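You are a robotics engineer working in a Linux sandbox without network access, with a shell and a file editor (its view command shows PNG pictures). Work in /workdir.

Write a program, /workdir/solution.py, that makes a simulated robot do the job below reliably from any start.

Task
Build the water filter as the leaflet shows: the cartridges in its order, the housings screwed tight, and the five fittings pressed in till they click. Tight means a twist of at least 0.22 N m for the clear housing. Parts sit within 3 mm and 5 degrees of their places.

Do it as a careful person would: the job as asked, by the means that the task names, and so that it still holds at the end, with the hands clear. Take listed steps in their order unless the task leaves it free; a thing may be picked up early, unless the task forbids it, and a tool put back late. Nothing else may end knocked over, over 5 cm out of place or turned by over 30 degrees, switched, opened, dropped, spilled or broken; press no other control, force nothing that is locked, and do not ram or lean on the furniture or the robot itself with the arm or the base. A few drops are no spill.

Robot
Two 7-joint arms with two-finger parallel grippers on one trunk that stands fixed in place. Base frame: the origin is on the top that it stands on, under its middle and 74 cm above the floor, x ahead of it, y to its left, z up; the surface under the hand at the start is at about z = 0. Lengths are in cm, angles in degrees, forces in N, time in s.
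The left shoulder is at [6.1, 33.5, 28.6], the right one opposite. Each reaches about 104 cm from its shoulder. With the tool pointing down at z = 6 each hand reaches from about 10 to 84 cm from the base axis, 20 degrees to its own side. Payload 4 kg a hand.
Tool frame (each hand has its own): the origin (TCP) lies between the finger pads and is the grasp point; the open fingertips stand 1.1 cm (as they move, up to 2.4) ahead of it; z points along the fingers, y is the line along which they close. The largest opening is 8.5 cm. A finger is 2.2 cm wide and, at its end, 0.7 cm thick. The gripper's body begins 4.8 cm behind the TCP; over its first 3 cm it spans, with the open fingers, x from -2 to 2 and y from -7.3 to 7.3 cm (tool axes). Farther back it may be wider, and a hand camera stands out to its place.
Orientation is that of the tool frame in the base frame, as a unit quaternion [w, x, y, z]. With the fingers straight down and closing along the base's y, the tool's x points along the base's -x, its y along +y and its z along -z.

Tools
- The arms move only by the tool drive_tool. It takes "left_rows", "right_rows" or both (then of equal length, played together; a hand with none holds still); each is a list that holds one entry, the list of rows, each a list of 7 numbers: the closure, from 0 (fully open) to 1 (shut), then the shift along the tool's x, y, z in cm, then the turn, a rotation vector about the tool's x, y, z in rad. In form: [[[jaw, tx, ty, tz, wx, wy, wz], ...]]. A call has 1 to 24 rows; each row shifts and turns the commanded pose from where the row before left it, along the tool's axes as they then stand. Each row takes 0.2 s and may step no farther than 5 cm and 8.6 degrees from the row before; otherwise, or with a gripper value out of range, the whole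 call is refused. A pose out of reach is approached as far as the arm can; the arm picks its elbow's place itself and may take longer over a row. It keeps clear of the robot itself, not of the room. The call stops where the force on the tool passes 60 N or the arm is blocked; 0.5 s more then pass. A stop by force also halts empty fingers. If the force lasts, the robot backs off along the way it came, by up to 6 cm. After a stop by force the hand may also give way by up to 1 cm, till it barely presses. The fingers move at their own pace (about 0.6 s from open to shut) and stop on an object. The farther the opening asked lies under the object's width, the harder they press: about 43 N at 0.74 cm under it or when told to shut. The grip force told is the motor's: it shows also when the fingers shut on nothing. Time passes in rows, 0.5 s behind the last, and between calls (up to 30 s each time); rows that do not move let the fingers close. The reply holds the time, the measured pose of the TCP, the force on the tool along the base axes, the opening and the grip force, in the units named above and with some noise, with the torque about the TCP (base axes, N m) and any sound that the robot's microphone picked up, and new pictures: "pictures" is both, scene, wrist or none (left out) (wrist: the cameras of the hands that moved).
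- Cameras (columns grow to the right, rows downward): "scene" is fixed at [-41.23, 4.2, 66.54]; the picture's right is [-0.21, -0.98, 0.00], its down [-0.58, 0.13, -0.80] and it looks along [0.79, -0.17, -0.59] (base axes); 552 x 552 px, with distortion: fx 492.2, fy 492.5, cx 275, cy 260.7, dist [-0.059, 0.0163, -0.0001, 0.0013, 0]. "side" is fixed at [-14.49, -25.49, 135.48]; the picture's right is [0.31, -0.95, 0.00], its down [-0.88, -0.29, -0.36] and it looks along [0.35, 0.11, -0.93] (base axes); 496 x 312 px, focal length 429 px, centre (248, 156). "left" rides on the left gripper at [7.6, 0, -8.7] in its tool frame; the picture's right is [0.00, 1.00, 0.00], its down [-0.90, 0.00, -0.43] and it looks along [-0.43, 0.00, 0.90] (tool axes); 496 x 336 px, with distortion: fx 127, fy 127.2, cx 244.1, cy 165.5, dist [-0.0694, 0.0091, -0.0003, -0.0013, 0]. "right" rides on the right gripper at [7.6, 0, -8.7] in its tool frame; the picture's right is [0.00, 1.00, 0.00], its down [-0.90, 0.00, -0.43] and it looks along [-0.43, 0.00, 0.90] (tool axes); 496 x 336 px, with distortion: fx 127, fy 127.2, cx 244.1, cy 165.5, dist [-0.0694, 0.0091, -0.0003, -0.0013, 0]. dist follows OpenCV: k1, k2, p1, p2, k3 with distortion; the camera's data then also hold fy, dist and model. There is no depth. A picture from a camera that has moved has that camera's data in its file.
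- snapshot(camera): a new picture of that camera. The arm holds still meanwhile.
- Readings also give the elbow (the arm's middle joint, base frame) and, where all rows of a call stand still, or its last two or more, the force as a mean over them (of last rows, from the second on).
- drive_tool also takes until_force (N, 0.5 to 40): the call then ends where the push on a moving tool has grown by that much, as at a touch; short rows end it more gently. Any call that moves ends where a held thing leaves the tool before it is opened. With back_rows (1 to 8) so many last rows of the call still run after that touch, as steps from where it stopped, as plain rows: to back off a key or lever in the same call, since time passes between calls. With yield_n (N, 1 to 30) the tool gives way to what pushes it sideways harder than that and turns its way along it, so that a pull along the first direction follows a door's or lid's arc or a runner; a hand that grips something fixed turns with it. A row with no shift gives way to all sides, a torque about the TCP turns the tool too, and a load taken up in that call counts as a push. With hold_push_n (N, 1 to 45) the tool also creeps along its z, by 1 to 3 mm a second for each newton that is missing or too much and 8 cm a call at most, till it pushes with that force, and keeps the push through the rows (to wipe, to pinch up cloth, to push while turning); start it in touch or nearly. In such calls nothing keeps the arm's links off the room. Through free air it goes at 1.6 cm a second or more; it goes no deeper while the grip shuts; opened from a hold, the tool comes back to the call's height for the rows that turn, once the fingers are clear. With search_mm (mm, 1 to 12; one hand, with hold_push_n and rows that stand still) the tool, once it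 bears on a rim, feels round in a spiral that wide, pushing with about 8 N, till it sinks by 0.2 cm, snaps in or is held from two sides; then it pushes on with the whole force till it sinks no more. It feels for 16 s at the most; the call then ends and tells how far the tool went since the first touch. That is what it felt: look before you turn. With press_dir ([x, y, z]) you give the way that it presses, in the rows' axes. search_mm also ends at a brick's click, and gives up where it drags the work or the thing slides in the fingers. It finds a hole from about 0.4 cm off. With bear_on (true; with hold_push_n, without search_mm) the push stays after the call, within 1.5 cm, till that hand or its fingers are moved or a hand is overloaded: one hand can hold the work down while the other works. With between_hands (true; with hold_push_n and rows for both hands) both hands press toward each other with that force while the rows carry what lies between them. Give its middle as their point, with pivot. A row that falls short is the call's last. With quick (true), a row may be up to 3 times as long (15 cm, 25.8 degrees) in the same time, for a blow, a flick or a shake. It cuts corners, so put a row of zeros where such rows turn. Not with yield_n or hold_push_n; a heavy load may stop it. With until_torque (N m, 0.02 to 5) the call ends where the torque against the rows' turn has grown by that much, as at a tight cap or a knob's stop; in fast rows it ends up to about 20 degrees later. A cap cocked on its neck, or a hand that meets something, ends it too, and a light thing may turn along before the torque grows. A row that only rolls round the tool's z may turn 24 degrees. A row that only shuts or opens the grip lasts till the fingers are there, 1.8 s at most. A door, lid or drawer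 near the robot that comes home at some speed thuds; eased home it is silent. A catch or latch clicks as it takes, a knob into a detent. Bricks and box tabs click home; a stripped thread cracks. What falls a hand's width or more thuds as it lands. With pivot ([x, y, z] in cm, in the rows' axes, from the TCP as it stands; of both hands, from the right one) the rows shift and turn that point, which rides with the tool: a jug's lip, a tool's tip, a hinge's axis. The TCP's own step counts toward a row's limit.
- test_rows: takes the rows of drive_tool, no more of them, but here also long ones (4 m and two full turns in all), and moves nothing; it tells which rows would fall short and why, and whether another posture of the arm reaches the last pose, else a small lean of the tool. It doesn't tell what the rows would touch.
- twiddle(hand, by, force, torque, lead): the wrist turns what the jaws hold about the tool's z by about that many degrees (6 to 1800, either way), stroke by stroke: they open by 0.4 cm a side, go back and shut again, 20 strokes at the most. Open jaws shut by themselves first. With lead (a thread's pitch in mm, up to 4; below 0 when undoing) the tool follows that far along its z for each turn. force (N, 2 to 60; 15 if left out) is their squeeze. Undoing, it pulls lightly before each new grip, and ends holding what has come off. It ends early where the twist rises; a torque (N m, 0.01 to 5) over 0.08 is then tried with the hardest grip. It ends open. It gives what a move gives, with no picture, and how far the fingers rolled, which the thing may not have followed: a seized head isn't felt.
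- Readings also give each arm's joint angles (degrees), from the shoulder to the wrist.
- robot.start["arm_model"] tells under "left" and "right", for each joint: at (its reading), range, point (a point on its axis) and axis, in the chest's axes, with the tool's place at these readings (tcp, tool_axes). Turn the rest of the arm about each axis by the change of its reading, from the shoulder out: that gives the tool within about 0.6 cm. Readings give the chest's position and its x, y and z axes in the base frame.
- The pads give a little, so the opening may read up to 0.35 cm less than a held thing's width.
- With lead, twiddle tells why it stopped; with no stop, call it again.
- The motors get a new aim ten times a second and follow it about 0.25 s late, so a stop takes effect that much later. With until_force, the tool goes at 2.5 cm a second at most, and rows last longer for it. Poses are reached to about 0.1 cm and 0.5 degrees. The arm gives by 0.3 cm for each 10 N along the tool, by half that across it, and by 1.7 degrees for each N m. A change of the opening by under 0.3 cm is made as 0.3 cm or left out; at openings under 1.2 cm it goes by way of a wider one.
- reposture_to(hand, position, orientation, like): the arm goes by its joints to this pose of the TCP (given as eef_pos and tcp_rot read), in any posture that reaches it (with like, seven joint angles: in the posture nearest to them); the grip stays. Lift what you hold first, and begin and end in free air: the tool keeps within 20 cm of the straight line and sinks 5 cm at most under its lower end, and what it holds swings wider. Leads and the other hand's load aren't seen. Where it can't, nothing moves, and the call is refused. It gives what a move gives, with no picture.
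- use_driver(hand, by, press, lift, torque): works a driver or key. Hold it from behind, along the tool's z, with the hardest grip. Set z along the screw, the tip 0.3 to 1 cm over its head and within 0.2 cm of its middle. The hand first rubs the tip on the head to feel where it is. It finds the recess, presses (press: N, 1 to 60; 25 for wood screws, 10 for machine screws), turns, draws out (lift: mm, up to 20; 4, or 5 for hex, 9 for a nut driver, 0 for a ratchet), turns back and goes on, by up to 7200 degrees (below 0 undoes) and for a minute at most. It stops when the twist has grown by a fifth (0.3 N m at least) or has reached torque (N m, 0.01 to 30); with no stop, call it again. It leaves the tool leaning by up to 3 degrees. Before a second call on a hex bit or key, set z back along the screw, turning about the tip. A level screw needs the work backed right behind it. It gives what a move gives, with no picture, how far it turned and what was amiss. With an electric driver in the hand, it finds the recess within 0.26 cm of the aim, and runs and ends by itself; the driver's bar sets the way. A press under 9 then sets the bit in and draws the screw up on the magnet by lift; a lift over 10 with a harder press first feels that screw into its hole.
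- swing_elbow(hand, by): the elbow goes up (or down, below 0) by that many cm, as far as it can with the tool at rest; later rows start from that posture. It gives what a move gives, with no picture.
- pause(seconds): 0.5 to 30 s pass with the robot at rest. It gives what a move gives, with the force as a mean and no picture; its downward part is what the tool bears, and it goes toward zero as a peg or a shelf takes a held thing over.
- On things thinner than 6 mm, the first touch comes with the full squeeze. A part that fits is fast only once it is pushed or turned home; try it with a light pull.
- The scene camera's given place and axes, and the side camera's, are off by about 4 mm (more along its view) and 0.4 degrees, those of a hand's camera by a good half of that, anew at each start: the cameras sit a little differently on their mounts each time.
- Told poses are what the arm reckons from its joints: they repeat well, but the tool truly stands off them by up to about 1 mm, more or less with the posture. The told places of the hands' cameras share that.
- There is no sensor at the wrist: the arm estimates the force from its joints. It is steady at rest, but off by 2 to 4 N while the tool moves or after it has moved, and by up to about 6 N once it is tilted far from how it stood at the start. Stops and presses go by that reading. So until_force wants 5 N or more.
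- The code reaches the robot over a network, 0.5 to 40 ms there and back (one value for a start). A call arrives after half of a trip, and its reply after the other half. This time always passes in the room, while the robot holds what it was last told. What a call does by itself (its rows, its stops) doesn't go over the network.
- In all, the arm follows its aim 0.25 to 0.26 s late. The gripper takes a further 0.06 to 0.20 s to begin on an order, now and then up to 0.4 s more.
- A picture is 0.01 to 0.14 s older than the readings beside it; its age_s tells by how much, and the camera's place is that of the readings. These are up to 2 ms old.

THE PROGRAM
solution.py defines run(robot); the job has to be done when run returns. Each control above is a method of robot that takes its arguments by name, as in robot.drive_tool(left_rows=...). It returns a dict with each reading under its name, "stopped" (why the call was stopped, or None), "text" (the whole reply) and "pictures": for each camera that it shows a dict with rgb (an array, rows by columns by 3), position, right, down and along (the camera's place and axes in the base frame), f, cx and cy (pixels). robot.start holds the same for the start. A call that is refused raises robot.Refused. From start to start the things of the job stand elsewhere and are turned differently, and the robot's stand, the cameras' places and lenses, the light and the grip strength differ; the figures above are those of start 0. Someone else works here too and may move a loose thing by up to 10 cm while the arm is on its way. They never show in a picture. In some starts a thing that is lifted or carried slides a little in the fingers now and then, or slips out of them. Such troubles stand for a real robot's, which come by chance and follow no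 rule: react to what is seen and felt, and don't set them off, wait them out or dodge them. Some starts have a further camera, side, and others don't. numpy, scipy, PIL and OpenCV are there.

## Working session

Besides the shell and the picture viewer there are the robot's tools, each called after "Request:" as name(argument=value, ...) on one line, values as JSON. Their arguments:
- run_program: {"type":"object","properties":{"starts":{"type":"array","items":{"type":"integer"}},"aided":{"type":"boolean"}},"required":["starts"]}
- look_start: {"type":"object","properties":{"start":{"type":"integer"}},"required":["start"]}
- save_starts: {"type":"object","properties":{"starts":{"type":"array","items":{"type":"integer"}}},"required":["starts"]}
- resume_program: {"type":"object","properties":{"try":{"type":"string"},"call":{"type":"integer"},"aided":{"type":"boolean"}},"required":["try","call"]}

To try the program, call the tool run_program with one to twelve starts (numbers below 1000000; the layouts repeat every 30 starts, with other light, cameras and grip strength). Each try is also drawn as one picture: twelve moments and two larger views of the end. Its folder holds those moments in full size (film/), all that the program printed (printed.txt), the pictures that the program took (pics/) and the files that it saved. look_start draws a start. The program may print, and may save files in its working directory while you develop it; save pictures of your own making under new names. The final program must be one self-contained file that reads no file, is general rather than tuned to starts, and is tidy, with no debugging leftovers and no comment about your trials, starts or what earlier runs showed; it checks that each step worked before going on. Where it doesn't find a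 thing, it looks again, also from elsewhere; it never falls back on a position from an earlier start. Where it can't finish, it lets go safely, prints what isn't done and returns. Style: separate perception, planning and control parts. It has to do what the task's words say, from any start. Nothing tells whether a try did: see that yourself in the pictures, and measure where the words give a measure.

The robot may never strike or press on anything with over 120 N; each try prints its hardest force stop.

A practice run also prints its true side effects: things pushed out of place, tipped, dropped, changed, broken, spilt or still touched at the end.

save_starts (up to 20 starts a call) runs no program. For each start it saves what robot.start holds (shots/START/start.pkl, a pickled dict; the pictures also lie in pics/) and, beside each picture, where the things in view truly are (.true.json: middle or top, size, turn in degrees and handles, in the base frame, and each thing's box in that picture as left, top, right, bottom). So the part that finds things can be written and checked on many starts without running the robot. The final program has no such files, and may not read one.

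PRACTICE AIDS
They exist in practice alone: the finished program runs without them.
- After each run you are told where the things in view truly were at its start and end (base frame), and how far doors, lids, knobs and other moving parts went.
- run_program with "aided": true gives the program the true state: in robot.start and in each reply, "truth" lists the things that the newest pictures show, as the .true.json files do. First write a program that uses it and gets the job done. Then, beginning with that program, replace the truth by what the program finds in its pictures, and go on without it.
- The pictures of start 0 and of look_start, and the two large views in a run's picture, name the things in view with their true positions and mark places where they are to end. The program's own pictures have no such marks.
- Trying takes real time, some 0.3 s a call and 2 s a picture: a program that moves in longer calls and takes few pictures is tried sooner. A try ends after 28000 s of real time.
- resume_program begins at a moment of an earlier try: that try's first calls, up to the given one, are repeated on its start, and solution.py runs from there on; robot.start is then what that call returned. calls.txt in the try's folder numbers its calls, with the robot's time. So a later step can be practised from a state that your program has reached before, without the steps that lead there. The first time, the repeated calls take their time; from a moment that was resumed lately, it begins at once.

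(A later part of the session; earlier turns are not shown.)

View /workdir/v/ortho.png

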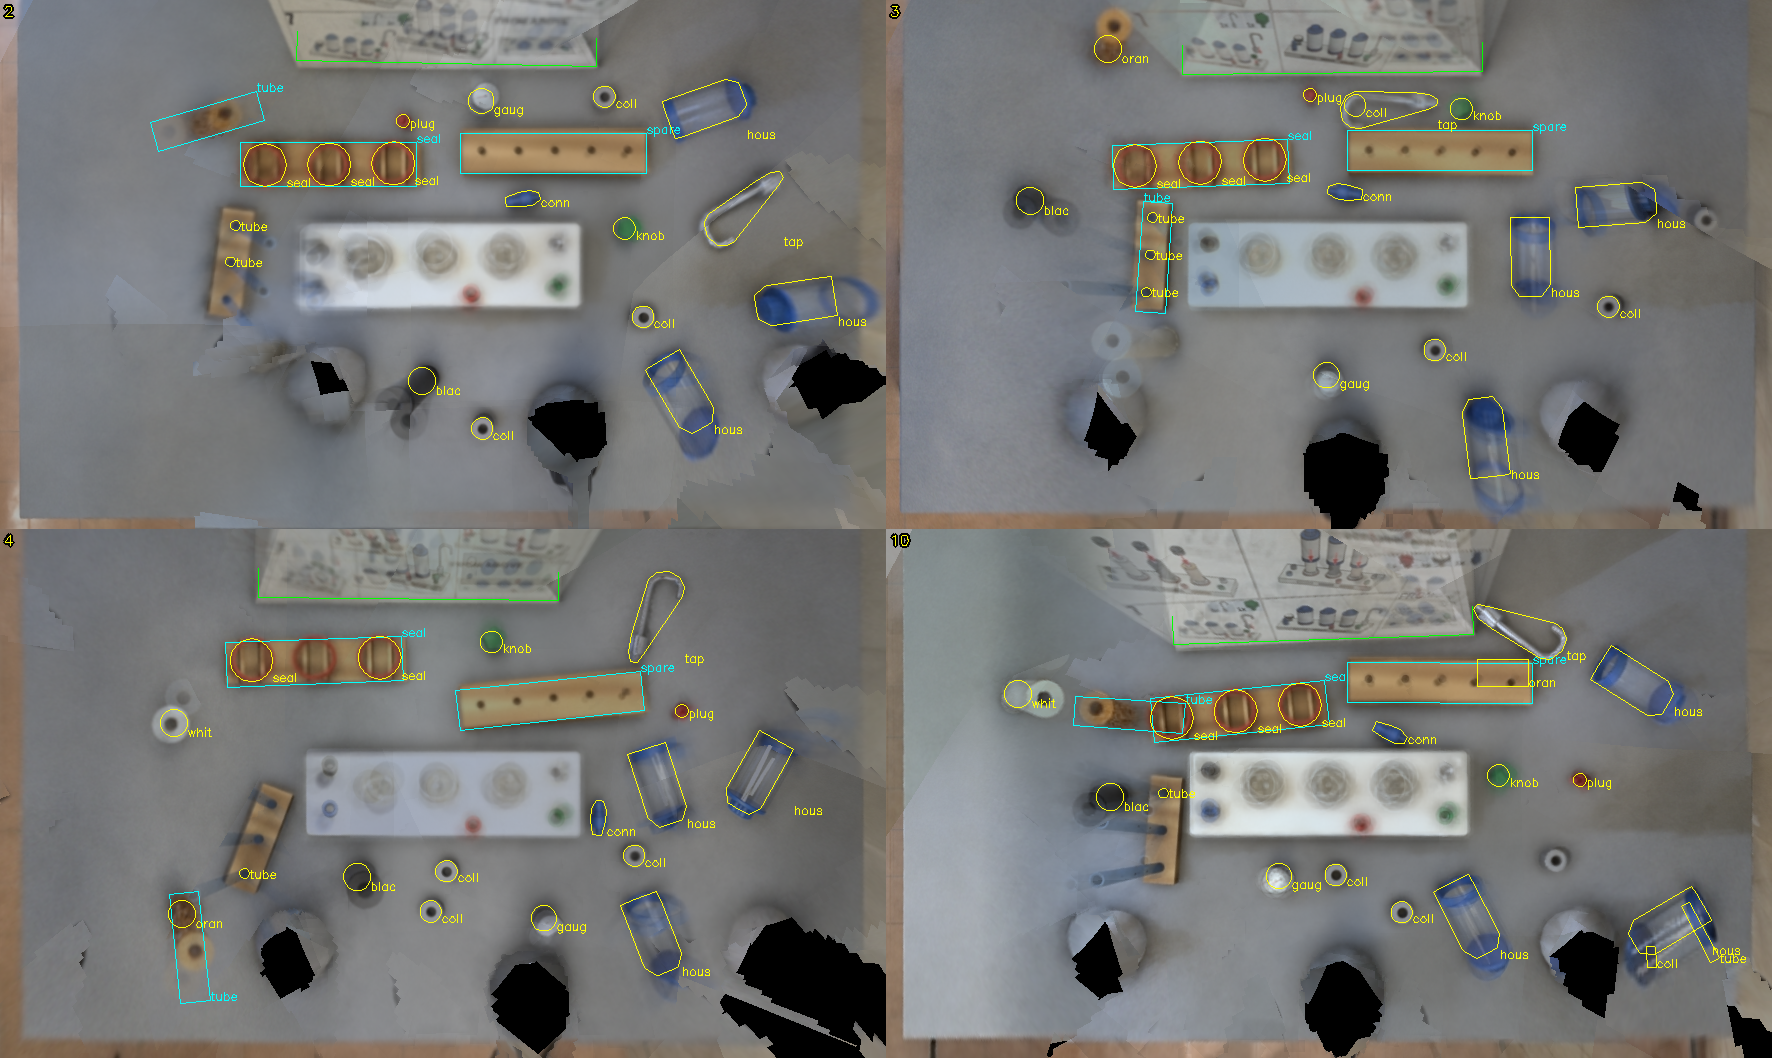

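```bash
cd /workdir/dev; wc -l src/*.py *.py
```

```text
   119 src/a_common.py
   180 src/b_models.py
   152 src/c_robot.py
   437 src/d_perception.py
   241 src/e_motion.py
    97 src/f_world.py
    82 src/g_rig.py
   124 src/h_pilot.py
     6 build.py
    38 devlog.py
    31 fake.py
    37 geo.py
    23 kin0.py
    55 kin1.py
    34 mech.py
    24 pf.py
    23 rect.py
  1446 sol.py
    15 t1.py
    15 t10.py
     8 t2.py
    33 t3.py
    13 t4.py
     3 t5.py
    13 t6.py
    16 t7.py
    19 t8.py
     5 t9.py
    17 t_null.py
    72 tv.py
    27 x_survey.py
    49 xl.py
  3454 total
```

```bash
cd /workdir/dev; cat src/a_common.py src/b_models.py
```

```text
"""Builds the water filter as its leaflet shows.

The file has five parts: geometry, the models of the things, perception, planning and control.
Lengths are in cm, angles in radians unless a name says otherwise, poses are 4 x 4 matrices.
"""
import os

os.environ.setdefault("OMP_NUM_THREADS", "1")
os.environ.setdefault("OPENBLAS_NUM_THREADS", "1")

from dataclasses import dataclass
from functools import lru_cache

import cv2
import numpy as np
from scipy.spatial.distance import cdist
from scipy.spatial.transform import Rotation

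cv2.setNumThreads(1)

# ======================================================================================
# Geometry
# ======================================================================================

EX, EY, EZ = np.eye(3)
DEG = np.pi / 180
DOWN = np.diag([-1.0, 1.0, -1.0])
HANDS = ("left", "right")


def norm(v):
    return np.linalg.norm(v, axis=-1)


def unit(v):
    return v / np.maximum(norm(v), 1e-9)[..., None]


def dot(a, b):
    return (a * b).sum(-1)


def wrap(angle):
    return (angle + np.pi) % (2 * np.pi) - np.pi


def heading(v):
    return np.arctan2(v[..., 1], v[..., 0])


def direction(angle):
    return np.stack([np.cos(angle), np.sin(angle), np.zeros_like(angle)], -1)


def about(axis, angle):
    """Rotation matrices about one unit axis by one angle or an array of them."""
    x, y, z = axis
    k = np.array([[0, -z, y], [z, 0, -x], [-y, x, 0.0]])
    angle = np.asarray(angle, float)[..., None, None]
    return np.eye(3) + np.sin(angle) * k + (1 - np.cos(angle)) * (k @ k)


def from_rotvec(v):
    v = np.asarray(v, float)
    return Rotation.from_rotvec(v.reshape(-1, 3)).as_matrix().reshape(v.shape[:-1] + (3, 3))


def to_rotvec(r):
    return Rotation.from_matrix(r.reshape(-1, 3, 3)).as_rotvec().reshape(r.shape[:-2] + (3,))


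def swing(a, b):
    """The smallest rotation that takes the direction a to the direction b."""
    axis = np.cross(a, b)
    return from_rotvec(unit(axis) * np.arctan2(norm(axis), dot(a, b))[..., None])


def pose(position=(0.0, 0.0, 0.0), rotation=np.eye(3)):
    position = np.asarray(position, float)
    out = np.zeros(np.broadcast_shapes(position.shape[:-1], rotation.shape[:-2]) + (4, 4))
    out[..., :3, :3], out[..., :3, 3], out[..., 3, 3] = rotation, position, 1
    return out


def inverse(t):
    r = np.swapaxes(t[..., :3, :3], -1, -2)
    return pose(-(r @ t[..., :3, 3:])[..., 0], r)


def apply(t, points):
    """Points of a frame in its parent; for a stack of poses, one set of points per pose."""
    points = np.asarray(points, float)
    if points.ndim == 1:
        return t[..., :3, :3] @ points + t[..., :3, 3]
    return points @ np.swapaxes(t[..., :3, :3], -1, -2) + t[..., None, :3, 3]


def shifted(t, by):
    return pose(t[..., :3, 3] + by, t[..., :3, :3])


def turned(t, rotation, point):
    """The pose t after a rotation (in the parent's axes) about a point."""
    arm = (t[..., :3, 3] - point)[..., None]
    return pose((rotation @ arm)[..., 0] + point, rotation @ t[..., :3, :3])


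def spun(angle):
    return pose(rotation=about(EZ, angle))


def lean(t):
    """The angle between a frame's z axis and the vertical."""
    return np.arccos(np.clip(t[..., 2, 2], -1, 1))


def grid(*axes):
    """All combinations of the values given, one array for each argument."""
    return [a.ravel() for a in np.meshgrid(*axes, indexing="ij")]
# ======================================================================================
# Models of the things
# ======================================================================================

# Looks: hue (colour minus its mean, over its brightness) and the range of brightness, the bench being 1.
LOOKS = {
    "none": ((0, 0, 0), 0.45, 1.3),
    "red": ((0.9, -0.45, -0.45), 0.3, 2.5),
    "green": ((-0.25, 0.45, -0.2), 0.3, 2.5),
    "blue": ((-0.45, -0.08, 0.53), 0.3, 2.5),
    "sky": ((-0.4, 0.02, 0.38), 0.3, 2.5),
    "orange": ((0.55, 0.02, -0.57), 0.3, 2.5),
    "wood": ((0.38, 0.0, -0.38), 0.3, 2.5),
    "white": ((0, 0, 0), 1.35, 3.0),
    "pale": ((0, 0, 0), 0.6, 3.0),
    "grey": ((0, 0, 0), 0.95, 1.7),
    "dim": ((0, 0, 0), 0.3, 0.95),
    "soot": ((0, 0, 0), 0.3, 0.85),
    "black": ((0, 0, 0), 0.0, 0.55),
    "chrome": ((0, 0, 0), 0.0, 3.0),
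    "steel": ((0, 0, 0), 0.9, 3.0),
}
LOOK = {name: i for i, name in enumerate(LOOKS)}
HUE = np.array([look[0] for look in LOOKS.values()], float)
BRIGHTNESS = np.array([look[1:] for look in LOOKS.values()])


@dataclass
class Drum:
    """A cylinder from a to b, perhaps bored, with the looks of its side, its ends and its bore."""
    a: np.ndarray
    b: np.ndarray
    radius: float
    side: str
    ends: str = None
    bore: float = 0.0
    inside: str = None


def drum(z0, z1, radius, *looks, at=(0, 0), **more):
    return Drum(np.r_[at, z0], np.r_[at, z1], radius, *looks, **more)


def pipe(points, radius, look):
    points = np.asarray(points, float)
    slack = 0.04 * unit(points[1:] - points[:-1])
    return [Drum(a - s, b + s, radius, look) for a, b, s in zip(points[:-1], points[1:], slack)]


class Shape:
    """A body made of drums. It tells what a ray sees and where its edges lie."""

    def __init__(self, drums):
        self.drums = drums
        self.a = np.array([d.a for d in drums], float)
        span = np.array([d.b for d in drums]) - self.a
        self.length, self.axis = norm(span), unit(span)
        self.radius = np.array([d.radius for d in drums])
        self.bore = np.array([d.bore for d in drums])
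        self.looks = np.array([[LOOK[n or d.side] for n in (d.side, d.inside, d.ends, d.ends)] for d in drums])
        across = unit(np.cross(self.axis, np.where(np.abs(self.axis[:, 1:2]) < 0.9, EY, EZ)))
        self.frames = np.stack([across, np.cross(self.axis, across), self.axis], -1)
        self.hull = np.concatenate([self._rim(i, z, self.radius[i], 16)[0]
                                    for i in range(len(drums)) for z in (0, self.length[i])])
        self.middle = (self.hull.min(0) + self.hull.max(0)) / 2

    def _rim(self, i, z, radius, count):
        angle = (np.arange(count) + 0.5) * 2 * np.pi / count
        axes = self.frames[i].T
        return self.a[i] + (radius * direction(angle) + z * EZ) @ axes, direction(angle + np.pi / 2) @ axes

    def cast(self, eye, rays):
        """The look and the distance of the first surface that each ray meets."""
        o = np.einsum("mi,mij->mj", eye - self.a, self.frames)
        d = np.einsum("ni,mij->nmj", rays, self.frames)
        a, b = dot(d[..., :2], d[..., :2]) + 1e-12, dot(d[..., :2], o[:, :2])
        hits = []
        for radius, sign in ((self.radius - 0.01, -1), (self.bore + 0.01, 1)):
            root = b * b - a * (dot(o[:, :2], o[:, :2]) - radius ** 2)
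            t = (-b + sign * np.sqrt(np.abs(root))) / a
            z = o[:, 2] + t * d[..., 2]
            hits.append(np.where((root > 0) & (radius > 0.02) & (z > 0) & (z < self.length), t, np.inf))
        for z in (0.0, self.length):
            t = (z - o[:, 2]) / np.where(np.abs(d[..., 2]) < 1e-9, 1e-9, d[..., 2])
            r = norm(o[:, :2] + t[..., None] * d[..., :2])
            hits.append(np.where((r >= self.bore) & (r < self.radius), t, np.inf))
        hits = np.stack(hits, -1).reshape(len(rays), self.looks.size)
        hits[hits < 0] = np.inf
        first = hits.argmin(1)
        distance = hits[np.arange(len(rays)), first]
        return np.where(np.isfinite(distance), self.looks.ravel()[first], 0), distance

    def edges(self, eye, spacing):
        """Points on the edges seen from the eye, their normals, and the looks behind and ahead of them."""
        pieces = []
        for i, length in enumerate(self.length):
            if length > 0.1 or self.bore[i] == 0:
                for z, radius in zip(*grid((0, length) if length > 0.1 else (length,),
                                           sorted({self.radius[i], self.bore[i]} - {0}))):
                    pieces.append(self._rim(i, z, radius, max(10, int(2 * np.pi * radius / spacing))))
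            local = (eye - self.a[i]) @ self.frames[i]
            if norm(local[:2]) > self.radius[i] and length > 0.3:
                count = max(1, int(length / spacing))
                half = np.arccos(self.radius[i] / norm(local[:2]))
                angle, z = grid(heading(local) + np.array([-half, half]), (np.arange(count) + 0.5) / count)
                points = self.radius[i] * direction(angle) + np.outer(z * length, EZ)
                pieces.append((self.a[i] + points @ self.frames[i].T, np.tile(self.axis[i], (len(z), 1))))
        points, tangents = (np.concatenate(p) for p in zip(*pieces))
        seen = self.cast(eye, unit(points - eye))[1] > norm(points - eye) - 0.12
        points, normals = points[seen], unit(np.cross(tangents, points - eye)[seen])
        behind, ahead = (self.cast(eye, unit(points + side * 0.13 * normals - eye))[0] for side in (-1, 1))
        keep = behind != ahead
        return points[keep], normals[keep], behind[keep], ahead[keep]


def cartridge_shape(side, ends):
    return Shape([drum(0, 7.2, 1.92, side, ends, bore=0.78, inside="black" if ends == "soot" else "dim")])


def tap_shape():
    bend = [(2.2 - 2.2 * np.cos(a), 0, 11.5 + 1.5 * np.sin(a)) for a in np.linspace(0, np.pi, 5)]
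    return Shape([drum(0, 1.2, 0.48, "chrome"), drum(1.2, 3.6, 1.1, "chrome")]
                 + pipe([(0, 0, 3.6)] + bend + [(4.4, 0, 10.4)], 0.35, "steel"))


SHAPES = {
    "tube": Shape([drum(0, 8.8, 0.68, "sky", bore=0.42, inside="black")]),
    "seal": Shape(pipe(2.75 * direction(np.arange(17) * np.pi / 8) + 0.25 * EZ, 0.25, "red")),
    "white": cartridge_shape("pale", "white"),
    "black": cartridge_shape("black", "soot"),
    "orange": cartridge_shape("orange", "orange"),
    "collar": Shape([drum(0, 1.2, 1.52, "dim", "grey", bore=0.74, inside="black")]),
    "housing": Shape([drum(0, 1.2, 2.83, "blue", bore=2.72), drum(9.0, 9.4, 2.83, "blue"),
                      drum(9.4, 11.0, 1.7, "blue")]),
    "plug": Shape([drum(0, 1.2, 0.48, "red"), drum(1.2, 2.6, 0.92, "red")]),
    "gauge": Shape([drum(0, 1.2, 0.5, "orange"), drum(1.2, 1.9, 0.85, "orange"), drum(1.9, 3.55, 1.8, "black"),
                    drum(3.55, 3.6, 1.6, "white")]),
    "connector": Shape([drum(0, 1.2, 0.48, "blue"), drum(1.2, 2.8, 1.08, "blue"), drum(2.8, 4.75, 0.7, "blue")]),
    "knob": Shape([drum(0, 1.2, 0.5, "green"), drum(1.2, 2.0, 0.8, "green"), drum(2.0, 3.0, 1.55, "green")]),
    "tap": tap_shape(),
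}

BULKS = {**SHAPES, "housing": Shape([drum(0, 9.4, 2.83, "blue"), drum(9.4, 11.0, 1.7, "blue")])}
KIT = {"housing": 3, "tube": 3, "seal": 3, "orange": 1, "black": 1, "white": 1, "gauge": 1, "knob": 1, "plug": 1,
       "connector": 1, "collar": 3, "tap": 1}

# The ways in which each part can rest, as its tilt and its roll about its own axis in degrees.
UPRIGHT, LYING, HEAD_DOWN = (0, 0), (90, 0), (180, 0)
RESTS = {
    "tube": [UPRIGHT, LYING], "seal": [UPRIGHT], "collar": [UPRIGHT, LYING],
    "white": [UPRIGHT, LYING], "black": [UPRIGHT, LYING], "orange": [UPRIGHT, LYING],
    "housing": [UPRIGHT, LYING, HEAD_DOWN], "plug": [UPRIGHT, LYING, HEAD_DOWN],
    "gauge": [UPRIGHT, (56, 0), LYING, HEAD_DOWN], "connector": [LYING, UPRIGHT, HEAD_DOWN],
    "knob": [UPRIGHT, (60, 0), LYING, HEAD_DOWN], "tap": [(94.5, 90), (94.5, -90)],
}


def rest_pose(kind, rest):
    """The part resting on the bench, with its middle over the origin."""
    shape, rotation = SHAPES[kind], about(EY, rest[0] * DEG) @ about(EZ, rest[1] * DEG)
    middle = rotation @ shape.middle
    return pose((-middle[0], -middle[1], -(shape.hull @ rotation[2]).min() + 0.02 * (rest[0] % 180 > 0)), rotation)


# The manifold's frame: its middle socket, x toward the tap's end, y toward the leaflet.
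PLATE_TOP, PORT_TOP, SOCKET_TOP, PIN_TOP = 2.8, 4.2, 4.4, 4.8
SOCKETS = [(-8.8, 0.0), (0.0, 0.0), (8.8, 0.0)]
PORTS = {"gauge": (-15.8, 1.9), "connector": (-15.8, -3.5), "plug": (4.4, -5.4),
         "tap": (15.8, 1.8), "knob": (15.8, -3.8)}
PORT_LOOKS = {"gauge": "black", "connector": "blue", "plug": "red", "tap": "grey", "knob": "green"}
PLATE_LOW, PLATE_HIGH = np.array([-19.0, -7.0, 0.0]), np.array([19.0, 4.6, PLATE_TOP])


# The bench in the manifold's frame. The leaflet's frame lies at the middle of its lower edge.
BENCH_LOW, BENCH_HIGH = np.array([-59.0, -36.0]), np.array([59.0, 45.0])
WALL_BACK, WALL_RIGHT = 45.0, 63.5
RACKS = {"seal": np.array([24.6, 6.2, 1.6]), "spare": np.array([26.0, 5.6, 2.2]), "tube": np.array([15.4, 4.2, 1.2])}
PEGS = Shape([drum(1.2, 3.6, 0.35, "wood", at=(x, 0)) for x in (-5.2, 0, 5.2)])
LEAFLET_WIDTH, LEAFLET_HEIGHT = 42.0, 29.7
LEAFLET_USUAL, LEAFLET_LEAN = pose((-2.5, 25.5, 0)), pose(rotation=about(EX, -30 * DEG))
```

```bash
cd /workdir/dev; cat src/c_robot.py; cat src/f_world.py
```

```text
# The hand, in the tool's frame. Bodies are sets of balls: rows of x, y, z, radius.
FULL_OPENING, PAD_LENGTH, PAD_HALF_WIDTH = 8.5, 3.75, 1.1
CAMERA_AT = np.array([7.6, 0.0, -8.7])


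def tip_reach(opening):
    """How far the fingertips stand ahead of the TCP."""
    return np.sqrt(5.7 ** 2 - (3.7 - (FULL_OPENING - opening) / 2) ** 2) - 3.24


def balls(xs, ys, zs, radius):
    points = np.stack(grid(xs, ys, zs), -1)
    return np.c_[points, np.full(len(points), radius)]


def strut(a, b, count, xs, radius):
    return np.concatenate([balls(xs, [y], [z], radius) for y, z in np.linspace(a, b, count)])


def finger_balls(opening):
    face, tip = opening / 2, tip_reach(opening)
    knee, heel = (face + 0.77, tip - 4.45), (face + 2.57, tip - 5.1)
    crank = (1 - opening / FULL_OPENING) * 0.8 - 0.12
    knuckle = (3.06 + 3.17 * np.cos(crank), -8.35 + 3.17 * np.sin(crank))
    one = np.concatenate([
        balls([-0.75, 0, 0.75], [face + 0.36], tip - np.array([0.36, 1.1, 1.85]), 0.36),
        balls([-1.1, 1.1], [face, face + 0.7], [tip], 0.0),
        balls([-0.65, 0.65], [face + 0.68], tip - np.array([2.5, 3.4]), 0.68),
        strut(knee, heel, 3, [-1.25, 0, 1.25], 0.72),
        strut(heel, knuckle, 5, [-1.25, 0, 1.25], 0.72)[3:],
        strut((1.32, -7.75), knee, 6, [-1.25, 1.25], 0.7)[4:-2]])
    return np.concatenate([one, one * [1, -1, 1, 1]])


PALM = np.concatenate([
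    balls([0], [-1, 1], [-6.7], 1.95), balls([0], [-2.6, 0, 2.6], [-8.3], 2.1),
    balls([-1.9, 1.9], [-1.2, 1.2], [-10.7], 1.9), balls([0], [0], [-12.2, -14.5], 4.0),
    balls([-4.4], [-1.3, 1.3], [-9.5, -11.0], 1.5), balls([6.6], [-3.0, 0, 3.0], [-15.6], 2.4)])
CAMERA_BODY = np.array([[8.4, 0, -10.1, 2.1], [5.5, 0, -11.8, 1.2]])


def hand_balls(opening):
    return np.concatenate([finger_balls(opening), PALM, CAMERA_BODY])


def moved(t, body):
    points = apply(t, body[:, :3])
    return np.concatenate([points, np.broadcast_to(body[:, 3:], points.shape[:-1] + (1,))], -1)


MAST_FOOT = np.concatenate([
    np.c_[2.9 * direction(np.arange(10) * np.pi / 5) + 2.2 * EZ, np.full(10, 2.6)], balls([0], [0], [6], 3.0),
    balls(np.linspace(-9.8, 6.5, 11), [-1.5, 1.5], [9.8], 1.4)])
MAST_POLE = np.concatenate([np.c_[np.linspace((0.5, 0, 12), (-18, 0, 78), 24), np.full(24, 2.4)],
                            balls([-13], [-4.5, 4.5], [82], 6.0)])


class Arm:
    """Kinematics of one arm. All methods take stacks of joint vectors or poses."""

    LINKS = ((1, 0.0, 6.0), (2, 0.2, 5.2), (2, 0.38, 4.9), (2, 0.56, 4.9), (2, 0.76, 5.0), (3, 0.0, 6.6),
             (4, 0.28, 4.9), (4, 0.5, 4.4), (4, 0.73, 4.3), (5, 0.0, 5.6), (6, 0.2, 4.2), (6, 0.34, 4.0),
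             (6, 0.46, 4.0))

    def __init__(self, model, chest):
        self.limits = np.radians(model["range"])
        self.points, self.axes = np.array(model["point"]) + chest, unit(np.array(model["axis"]))
        self.tool = pose(np.array(model["tcp"]) + chest,
                         Rotation.from_matrix(np.array(model["tool_axes"]).T).as_matrix())
        for i in range(6, -1, -1):
            back = about(self.axes[i], -np.radians(model["at"][i]))
            self.points[i:] = (self.points[i:] - self.points[i]) @ back.T + self.points[i]
            self.axes[i:] = self.axes[i:] @ back.T
            self.tool = turned(self.tool, back, self.points[i])
        self.shoulder = self.points[1]
        self.upper, self.fore, self.hand = np.diff(np.r_[self.points[1::2, 2], self.tool[2, 3]])
        self.column = balls(self.points[:1, 0], self.points[:1, 1], np.arange(1, 30, 3.5), 5.2)
        self.radii = np.array([link[2] for link in self.LINKS])

    def _chain(self, q):
        rotation, shift = np.eye(3), np.zeros(3)
        points, axes = [], []
        for i in range(7):
            points.append(np.broadcast_to(rotation @ self.points[i] + shift, q.shape[:-1] + (3,)))
            rotation = rotation @ about(self.axes[i], q[..., i])
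            shift = points[-1] - rotation @ self.points[i]
            axes.append(rotation @ self.axes[i])
        return np.stack(points, -2), np.stack(axes, -2), pose(shift, rotation) @ self.tool

    def forward(self, q):
        return self._chain(q)[2]

    def link_balls(self, q):
        points, _, tool = self._chain(q)
        stops = [points[..., 1, :], points[..., 3, :], points[..., 5, :], tool[..., :3, 3]]
        centres = np.stack([stops[(j - 1) // 2] * (1 - f) + stops[(j + 1) // 2] * f for j, f, _ in self.LINKS], -2)
        return np.concatenate([centres, np.broadcast_to(self.radii[:, None], centres.shape[:-1] + (1,))], -1)

    def body(self, q, opening):
        return np.concatenate([self.link_balls(q), moved(self.forward(q), hand_balls(opening))], -2)

    def follow(self, q, target, rounds=2):
        """The joints that reach the target with the least motion, as the robot picks them, and the miss."""
        for _ in range(rounds):
            points, axes, tool = self._chain(q)
            e = target[..., :3, :3] @ np.swapaxes(tool[..., :3, :3], -1, -2)
            error = np.concatenate([(target - tool)[..., :3, 3] / 30,
                                    (e[..., [2, 0, 1], [1, 2, 0]] - e[..., [1, 2, 0], [2, 0, 1]]) / 2], -1)
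            jt = np.concatenate([np.cross(axes, tool[..., None, :3, 3] - points) / 30, axes], -1)
            gram = np.swapaxes(jt, -1, -2) @ jt + 1e-3 * np.eye(6)
            q = q + (jt @ np.linalg.solve(gram, error[..., None]))[..., 0]
        return q, norm(error) * 30

    def wrist(self, tool):
        return tool[..., :3, 3] - self.hand * tool[..., :3, 2]

    def _elbow_axes(self, wrist):
        line = unit(wrist - self.shoulder)
        up = unit(EZ - line * line[..., 2:])
        return line, up, np.cross(up, line)

    def swivel(self, q):
        """How far the elbow is swung from its highest place about the line from shoulder to wrist."""
        points = self._chain(q)[0]
        _, up, side = self._elbow_axes(points[..., 5, :])
        elbow = points[..., 3, :] - self.shoulder
        return np.arctan2(dot(elbow, side), dot(elbow, up))

    def solve(self, tool, swivel, back_shoulder=False, back_wrist=False):
        """Joints for a tool pose and a swivel, good to a degree or two."""
        def angles(m, flip):
            a = np.stack([np.arctan2(m[..., 1, 2], m[..., 0, 2]), np.arccos(np.clip(m[..., 2, 2], -1, 1)),
                          np.arctan2(m[..., 2, 1], -m[..., 2, 0])], -1)
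            return a * [1, -1, 1] + [np.pi, 0, np.pi] if flip else a

        wrist = self.wrist(tool)
        line, up, side = self._elbow_axes(wrist)
        bend = np.arccos(np.clip((norm(wrist - self.shoulder) ** 2 - self.upper ** 2 - self.fore ** 2)
                                 / (2 * self.upper * self.fore), -1, 1))
        out = np.cos(swivel)[..., None] * up + np.sin(swivel)[..., None] * side
        rise = np.arctan2(self.fore * np.sin(bend), self.upper + self.fore * np.cos(bend))[..., None]
        z, y = np.cos(rise) * line + np.sin(rise) * out, np.cross(out, line)
        upper = np.stack([np.cross(y, z), y, z], -1)
        rest = np.swapaxes(upper @ about(EY, bend), -1, -2) @ tool[..., :3, :3] @ self.tool[:3, :3].T
        q = np.concatenate([angles(upper, back_shoulder), np.broadcast_to(bend, z.shape[:-1])[..., None],
                            angles(rest, back_wrist)], -1)
        return wrap(q * np.sign(self.axes.sum(1)))

    def spare(self, q):
        """The least angle left to a joint's limit; the stretched elbow counts as a limit too."""
        room = np.minimum(q - self.limits[:, 0], self.limits[:, 1] - q)
        return np.minimum(room.min(-1), q[..., 3] - 14 * DEG)
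# ======================================================================================
# Planning: the things on the bench
# ======================================================================================

SURE = 0.22


@dataclass(eq=False)
class Thing:
    kind: str
    at: np.ndarray
    built: bool = False

    @property
    def shape(self):
        return SHAPES[self.kind]

    @property
    def centre(self):
        return apply(self.at, self.shape.middle)

    def solid(self, margin=0.0):
        return Drums(BULKS[self.kind], self.at, margin)


class World:
    """Where everything is, as far as the pictures have shown."""

    def __init__(self, manifold):
        self.manifold = self.room = manifold
        self.leaflet, self.racks, self.things, self.surveyed = manifold @ LEAFLET_USUAL, {}, [], False

    def solids(self, without=()):
        half = LEAFLET_WIDTH / 2
        solids = [Block(self.room, (-200, WALL_BACK, -1), (200, 200, 200)),
                  Block(self.room, (WALL_RIGHT, -200, -1), (200, 200, 200)),
                  Block(self.leaflet @ LEAFLET_LEAN, (-half, 0, 0), (half, 25, LEAFLET_HEIGHT),
                        0.6 if self.surveyed else 4.5),
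                  Balls(MAST_FOOT, 0.3), Balls(MAST_POLE, 1.0),
                  Block(self.manifold, PLATE_LOW, PLATE_HIGH), Drums(manifold_shape(), self.manifold)]
        for name, at in self.racks.items():
            size = RACKS[name] + (0.3, 0.3, 0)
            solids.append(Block(at, size * (-0.5, -0.5, 0), size * (0.5, 0.5, 1) - 0.1 * (name == "seal") * EZ))
            solids += [Drums(PEGS, at)] * (name == "tube")
        return solids + [thing.solid() for thing in self.things if thing not in without]

    def plan_of(self, views, centre=None, radius=None):
        """The pictures laid flat over the whole bench or round a point."""
        if centre is not None:
            return Plan(views, centre[:2] - radius - 8, centre[:2] + radius + 8, 0.3 if radius < 8 else 0.4)
        corners = apply(self.room, np.c_[np.stack(grid(*zip(BENCH_LOW, BENCH_HIGH)), -1), np.zeros(4)])
        return Plan(views, corners.min(0)[:2], corners.max(0)[:2], 0.5)

    def open_bench(self, plan):
        half = LEAFLET_WIDTH / 2
        return (plan.within(self.room, BENCH_LOW, BENCH_HIGH) & ~plan.within(self.manifold, PLATE_LOW, PLATE_HIGH)
                & ~plan.within(self.leaflet, (-half, 0), (half, 40)))

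    def floors(self, plan, kind, without=(), anywhere=False):
        """The heights at which a part may rest, with the free cells and the ways of resting for each."""
        points = plan.points.reshape(-1, 3)
        free = np.ones(len(points), bool)
        for thing in self.things:
            if thing not in without:
                level = np.c_[points[:, :2], np.full(len(points), thing.centre[2]), np.zeros(len(points))]
                free &= gaps([thing.solid()], level, 1.0, bench=False) > 0.5
                free &= norm(points[:, :2] - thing.centre[:2]) > (3.2 if thing.kind == "seal" else 0)
        free = free.reshape(plan.points.shape[:2])
        bench, floors = self.open_bench(plan) & free, []
        for name, at in self.racks.items():
            top = plan.within(at, -RACKS[name] / 2, RACKS[name] / 2)
            bench &= ~plan.within(at, -RACKS[name] / 2 + 1, RACKS[name] / 2 - 1)
            if name == kind or anywhere:
                floors.append((float(RACKS[name][2]), top & free, RESTS[kind] if anywhere else [UPRIGHT]))
        if anywhere:
            plate = plan.within(self.manifold, PLATE_LOW, PLATE_HIGH) & free
            for port in PORTS.values():
                plate &= norm(plan.points - apply(self.manifold, (*port, 0))) > 1.5
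            floors.append((PLATE_TOP, plate, RESTS[kind]))
        return floors + [(0.0, bench, RESTS[kind])]

    def take_stock(self, plan, anywhere=False):
        """Adds the parts of the kit that the plan shows and that aren't known yet. Gives the doubtful finds."""
        doubtful = []
        for kind, count in KIT.items():
            missing = count - sum(thing.kind == kind for thing in self.things)
            found = search(kind, plan, self.floors(plan, kind, (), anywhere), missing + 3) if missing else []
            for score, at in found:
                thing = Thing(kind, at)
                if missing and all(norm(thing.centre - known.centre) > 2.6 and
                                   known.solid().distance(thing.centre[None])[0] > 0 for known in self.things):
                    missing -= 1
                    if score > SURE:
                        self.things.append(thing)
                    else:
                        doubtful.append(thing)
        return doubtful
```

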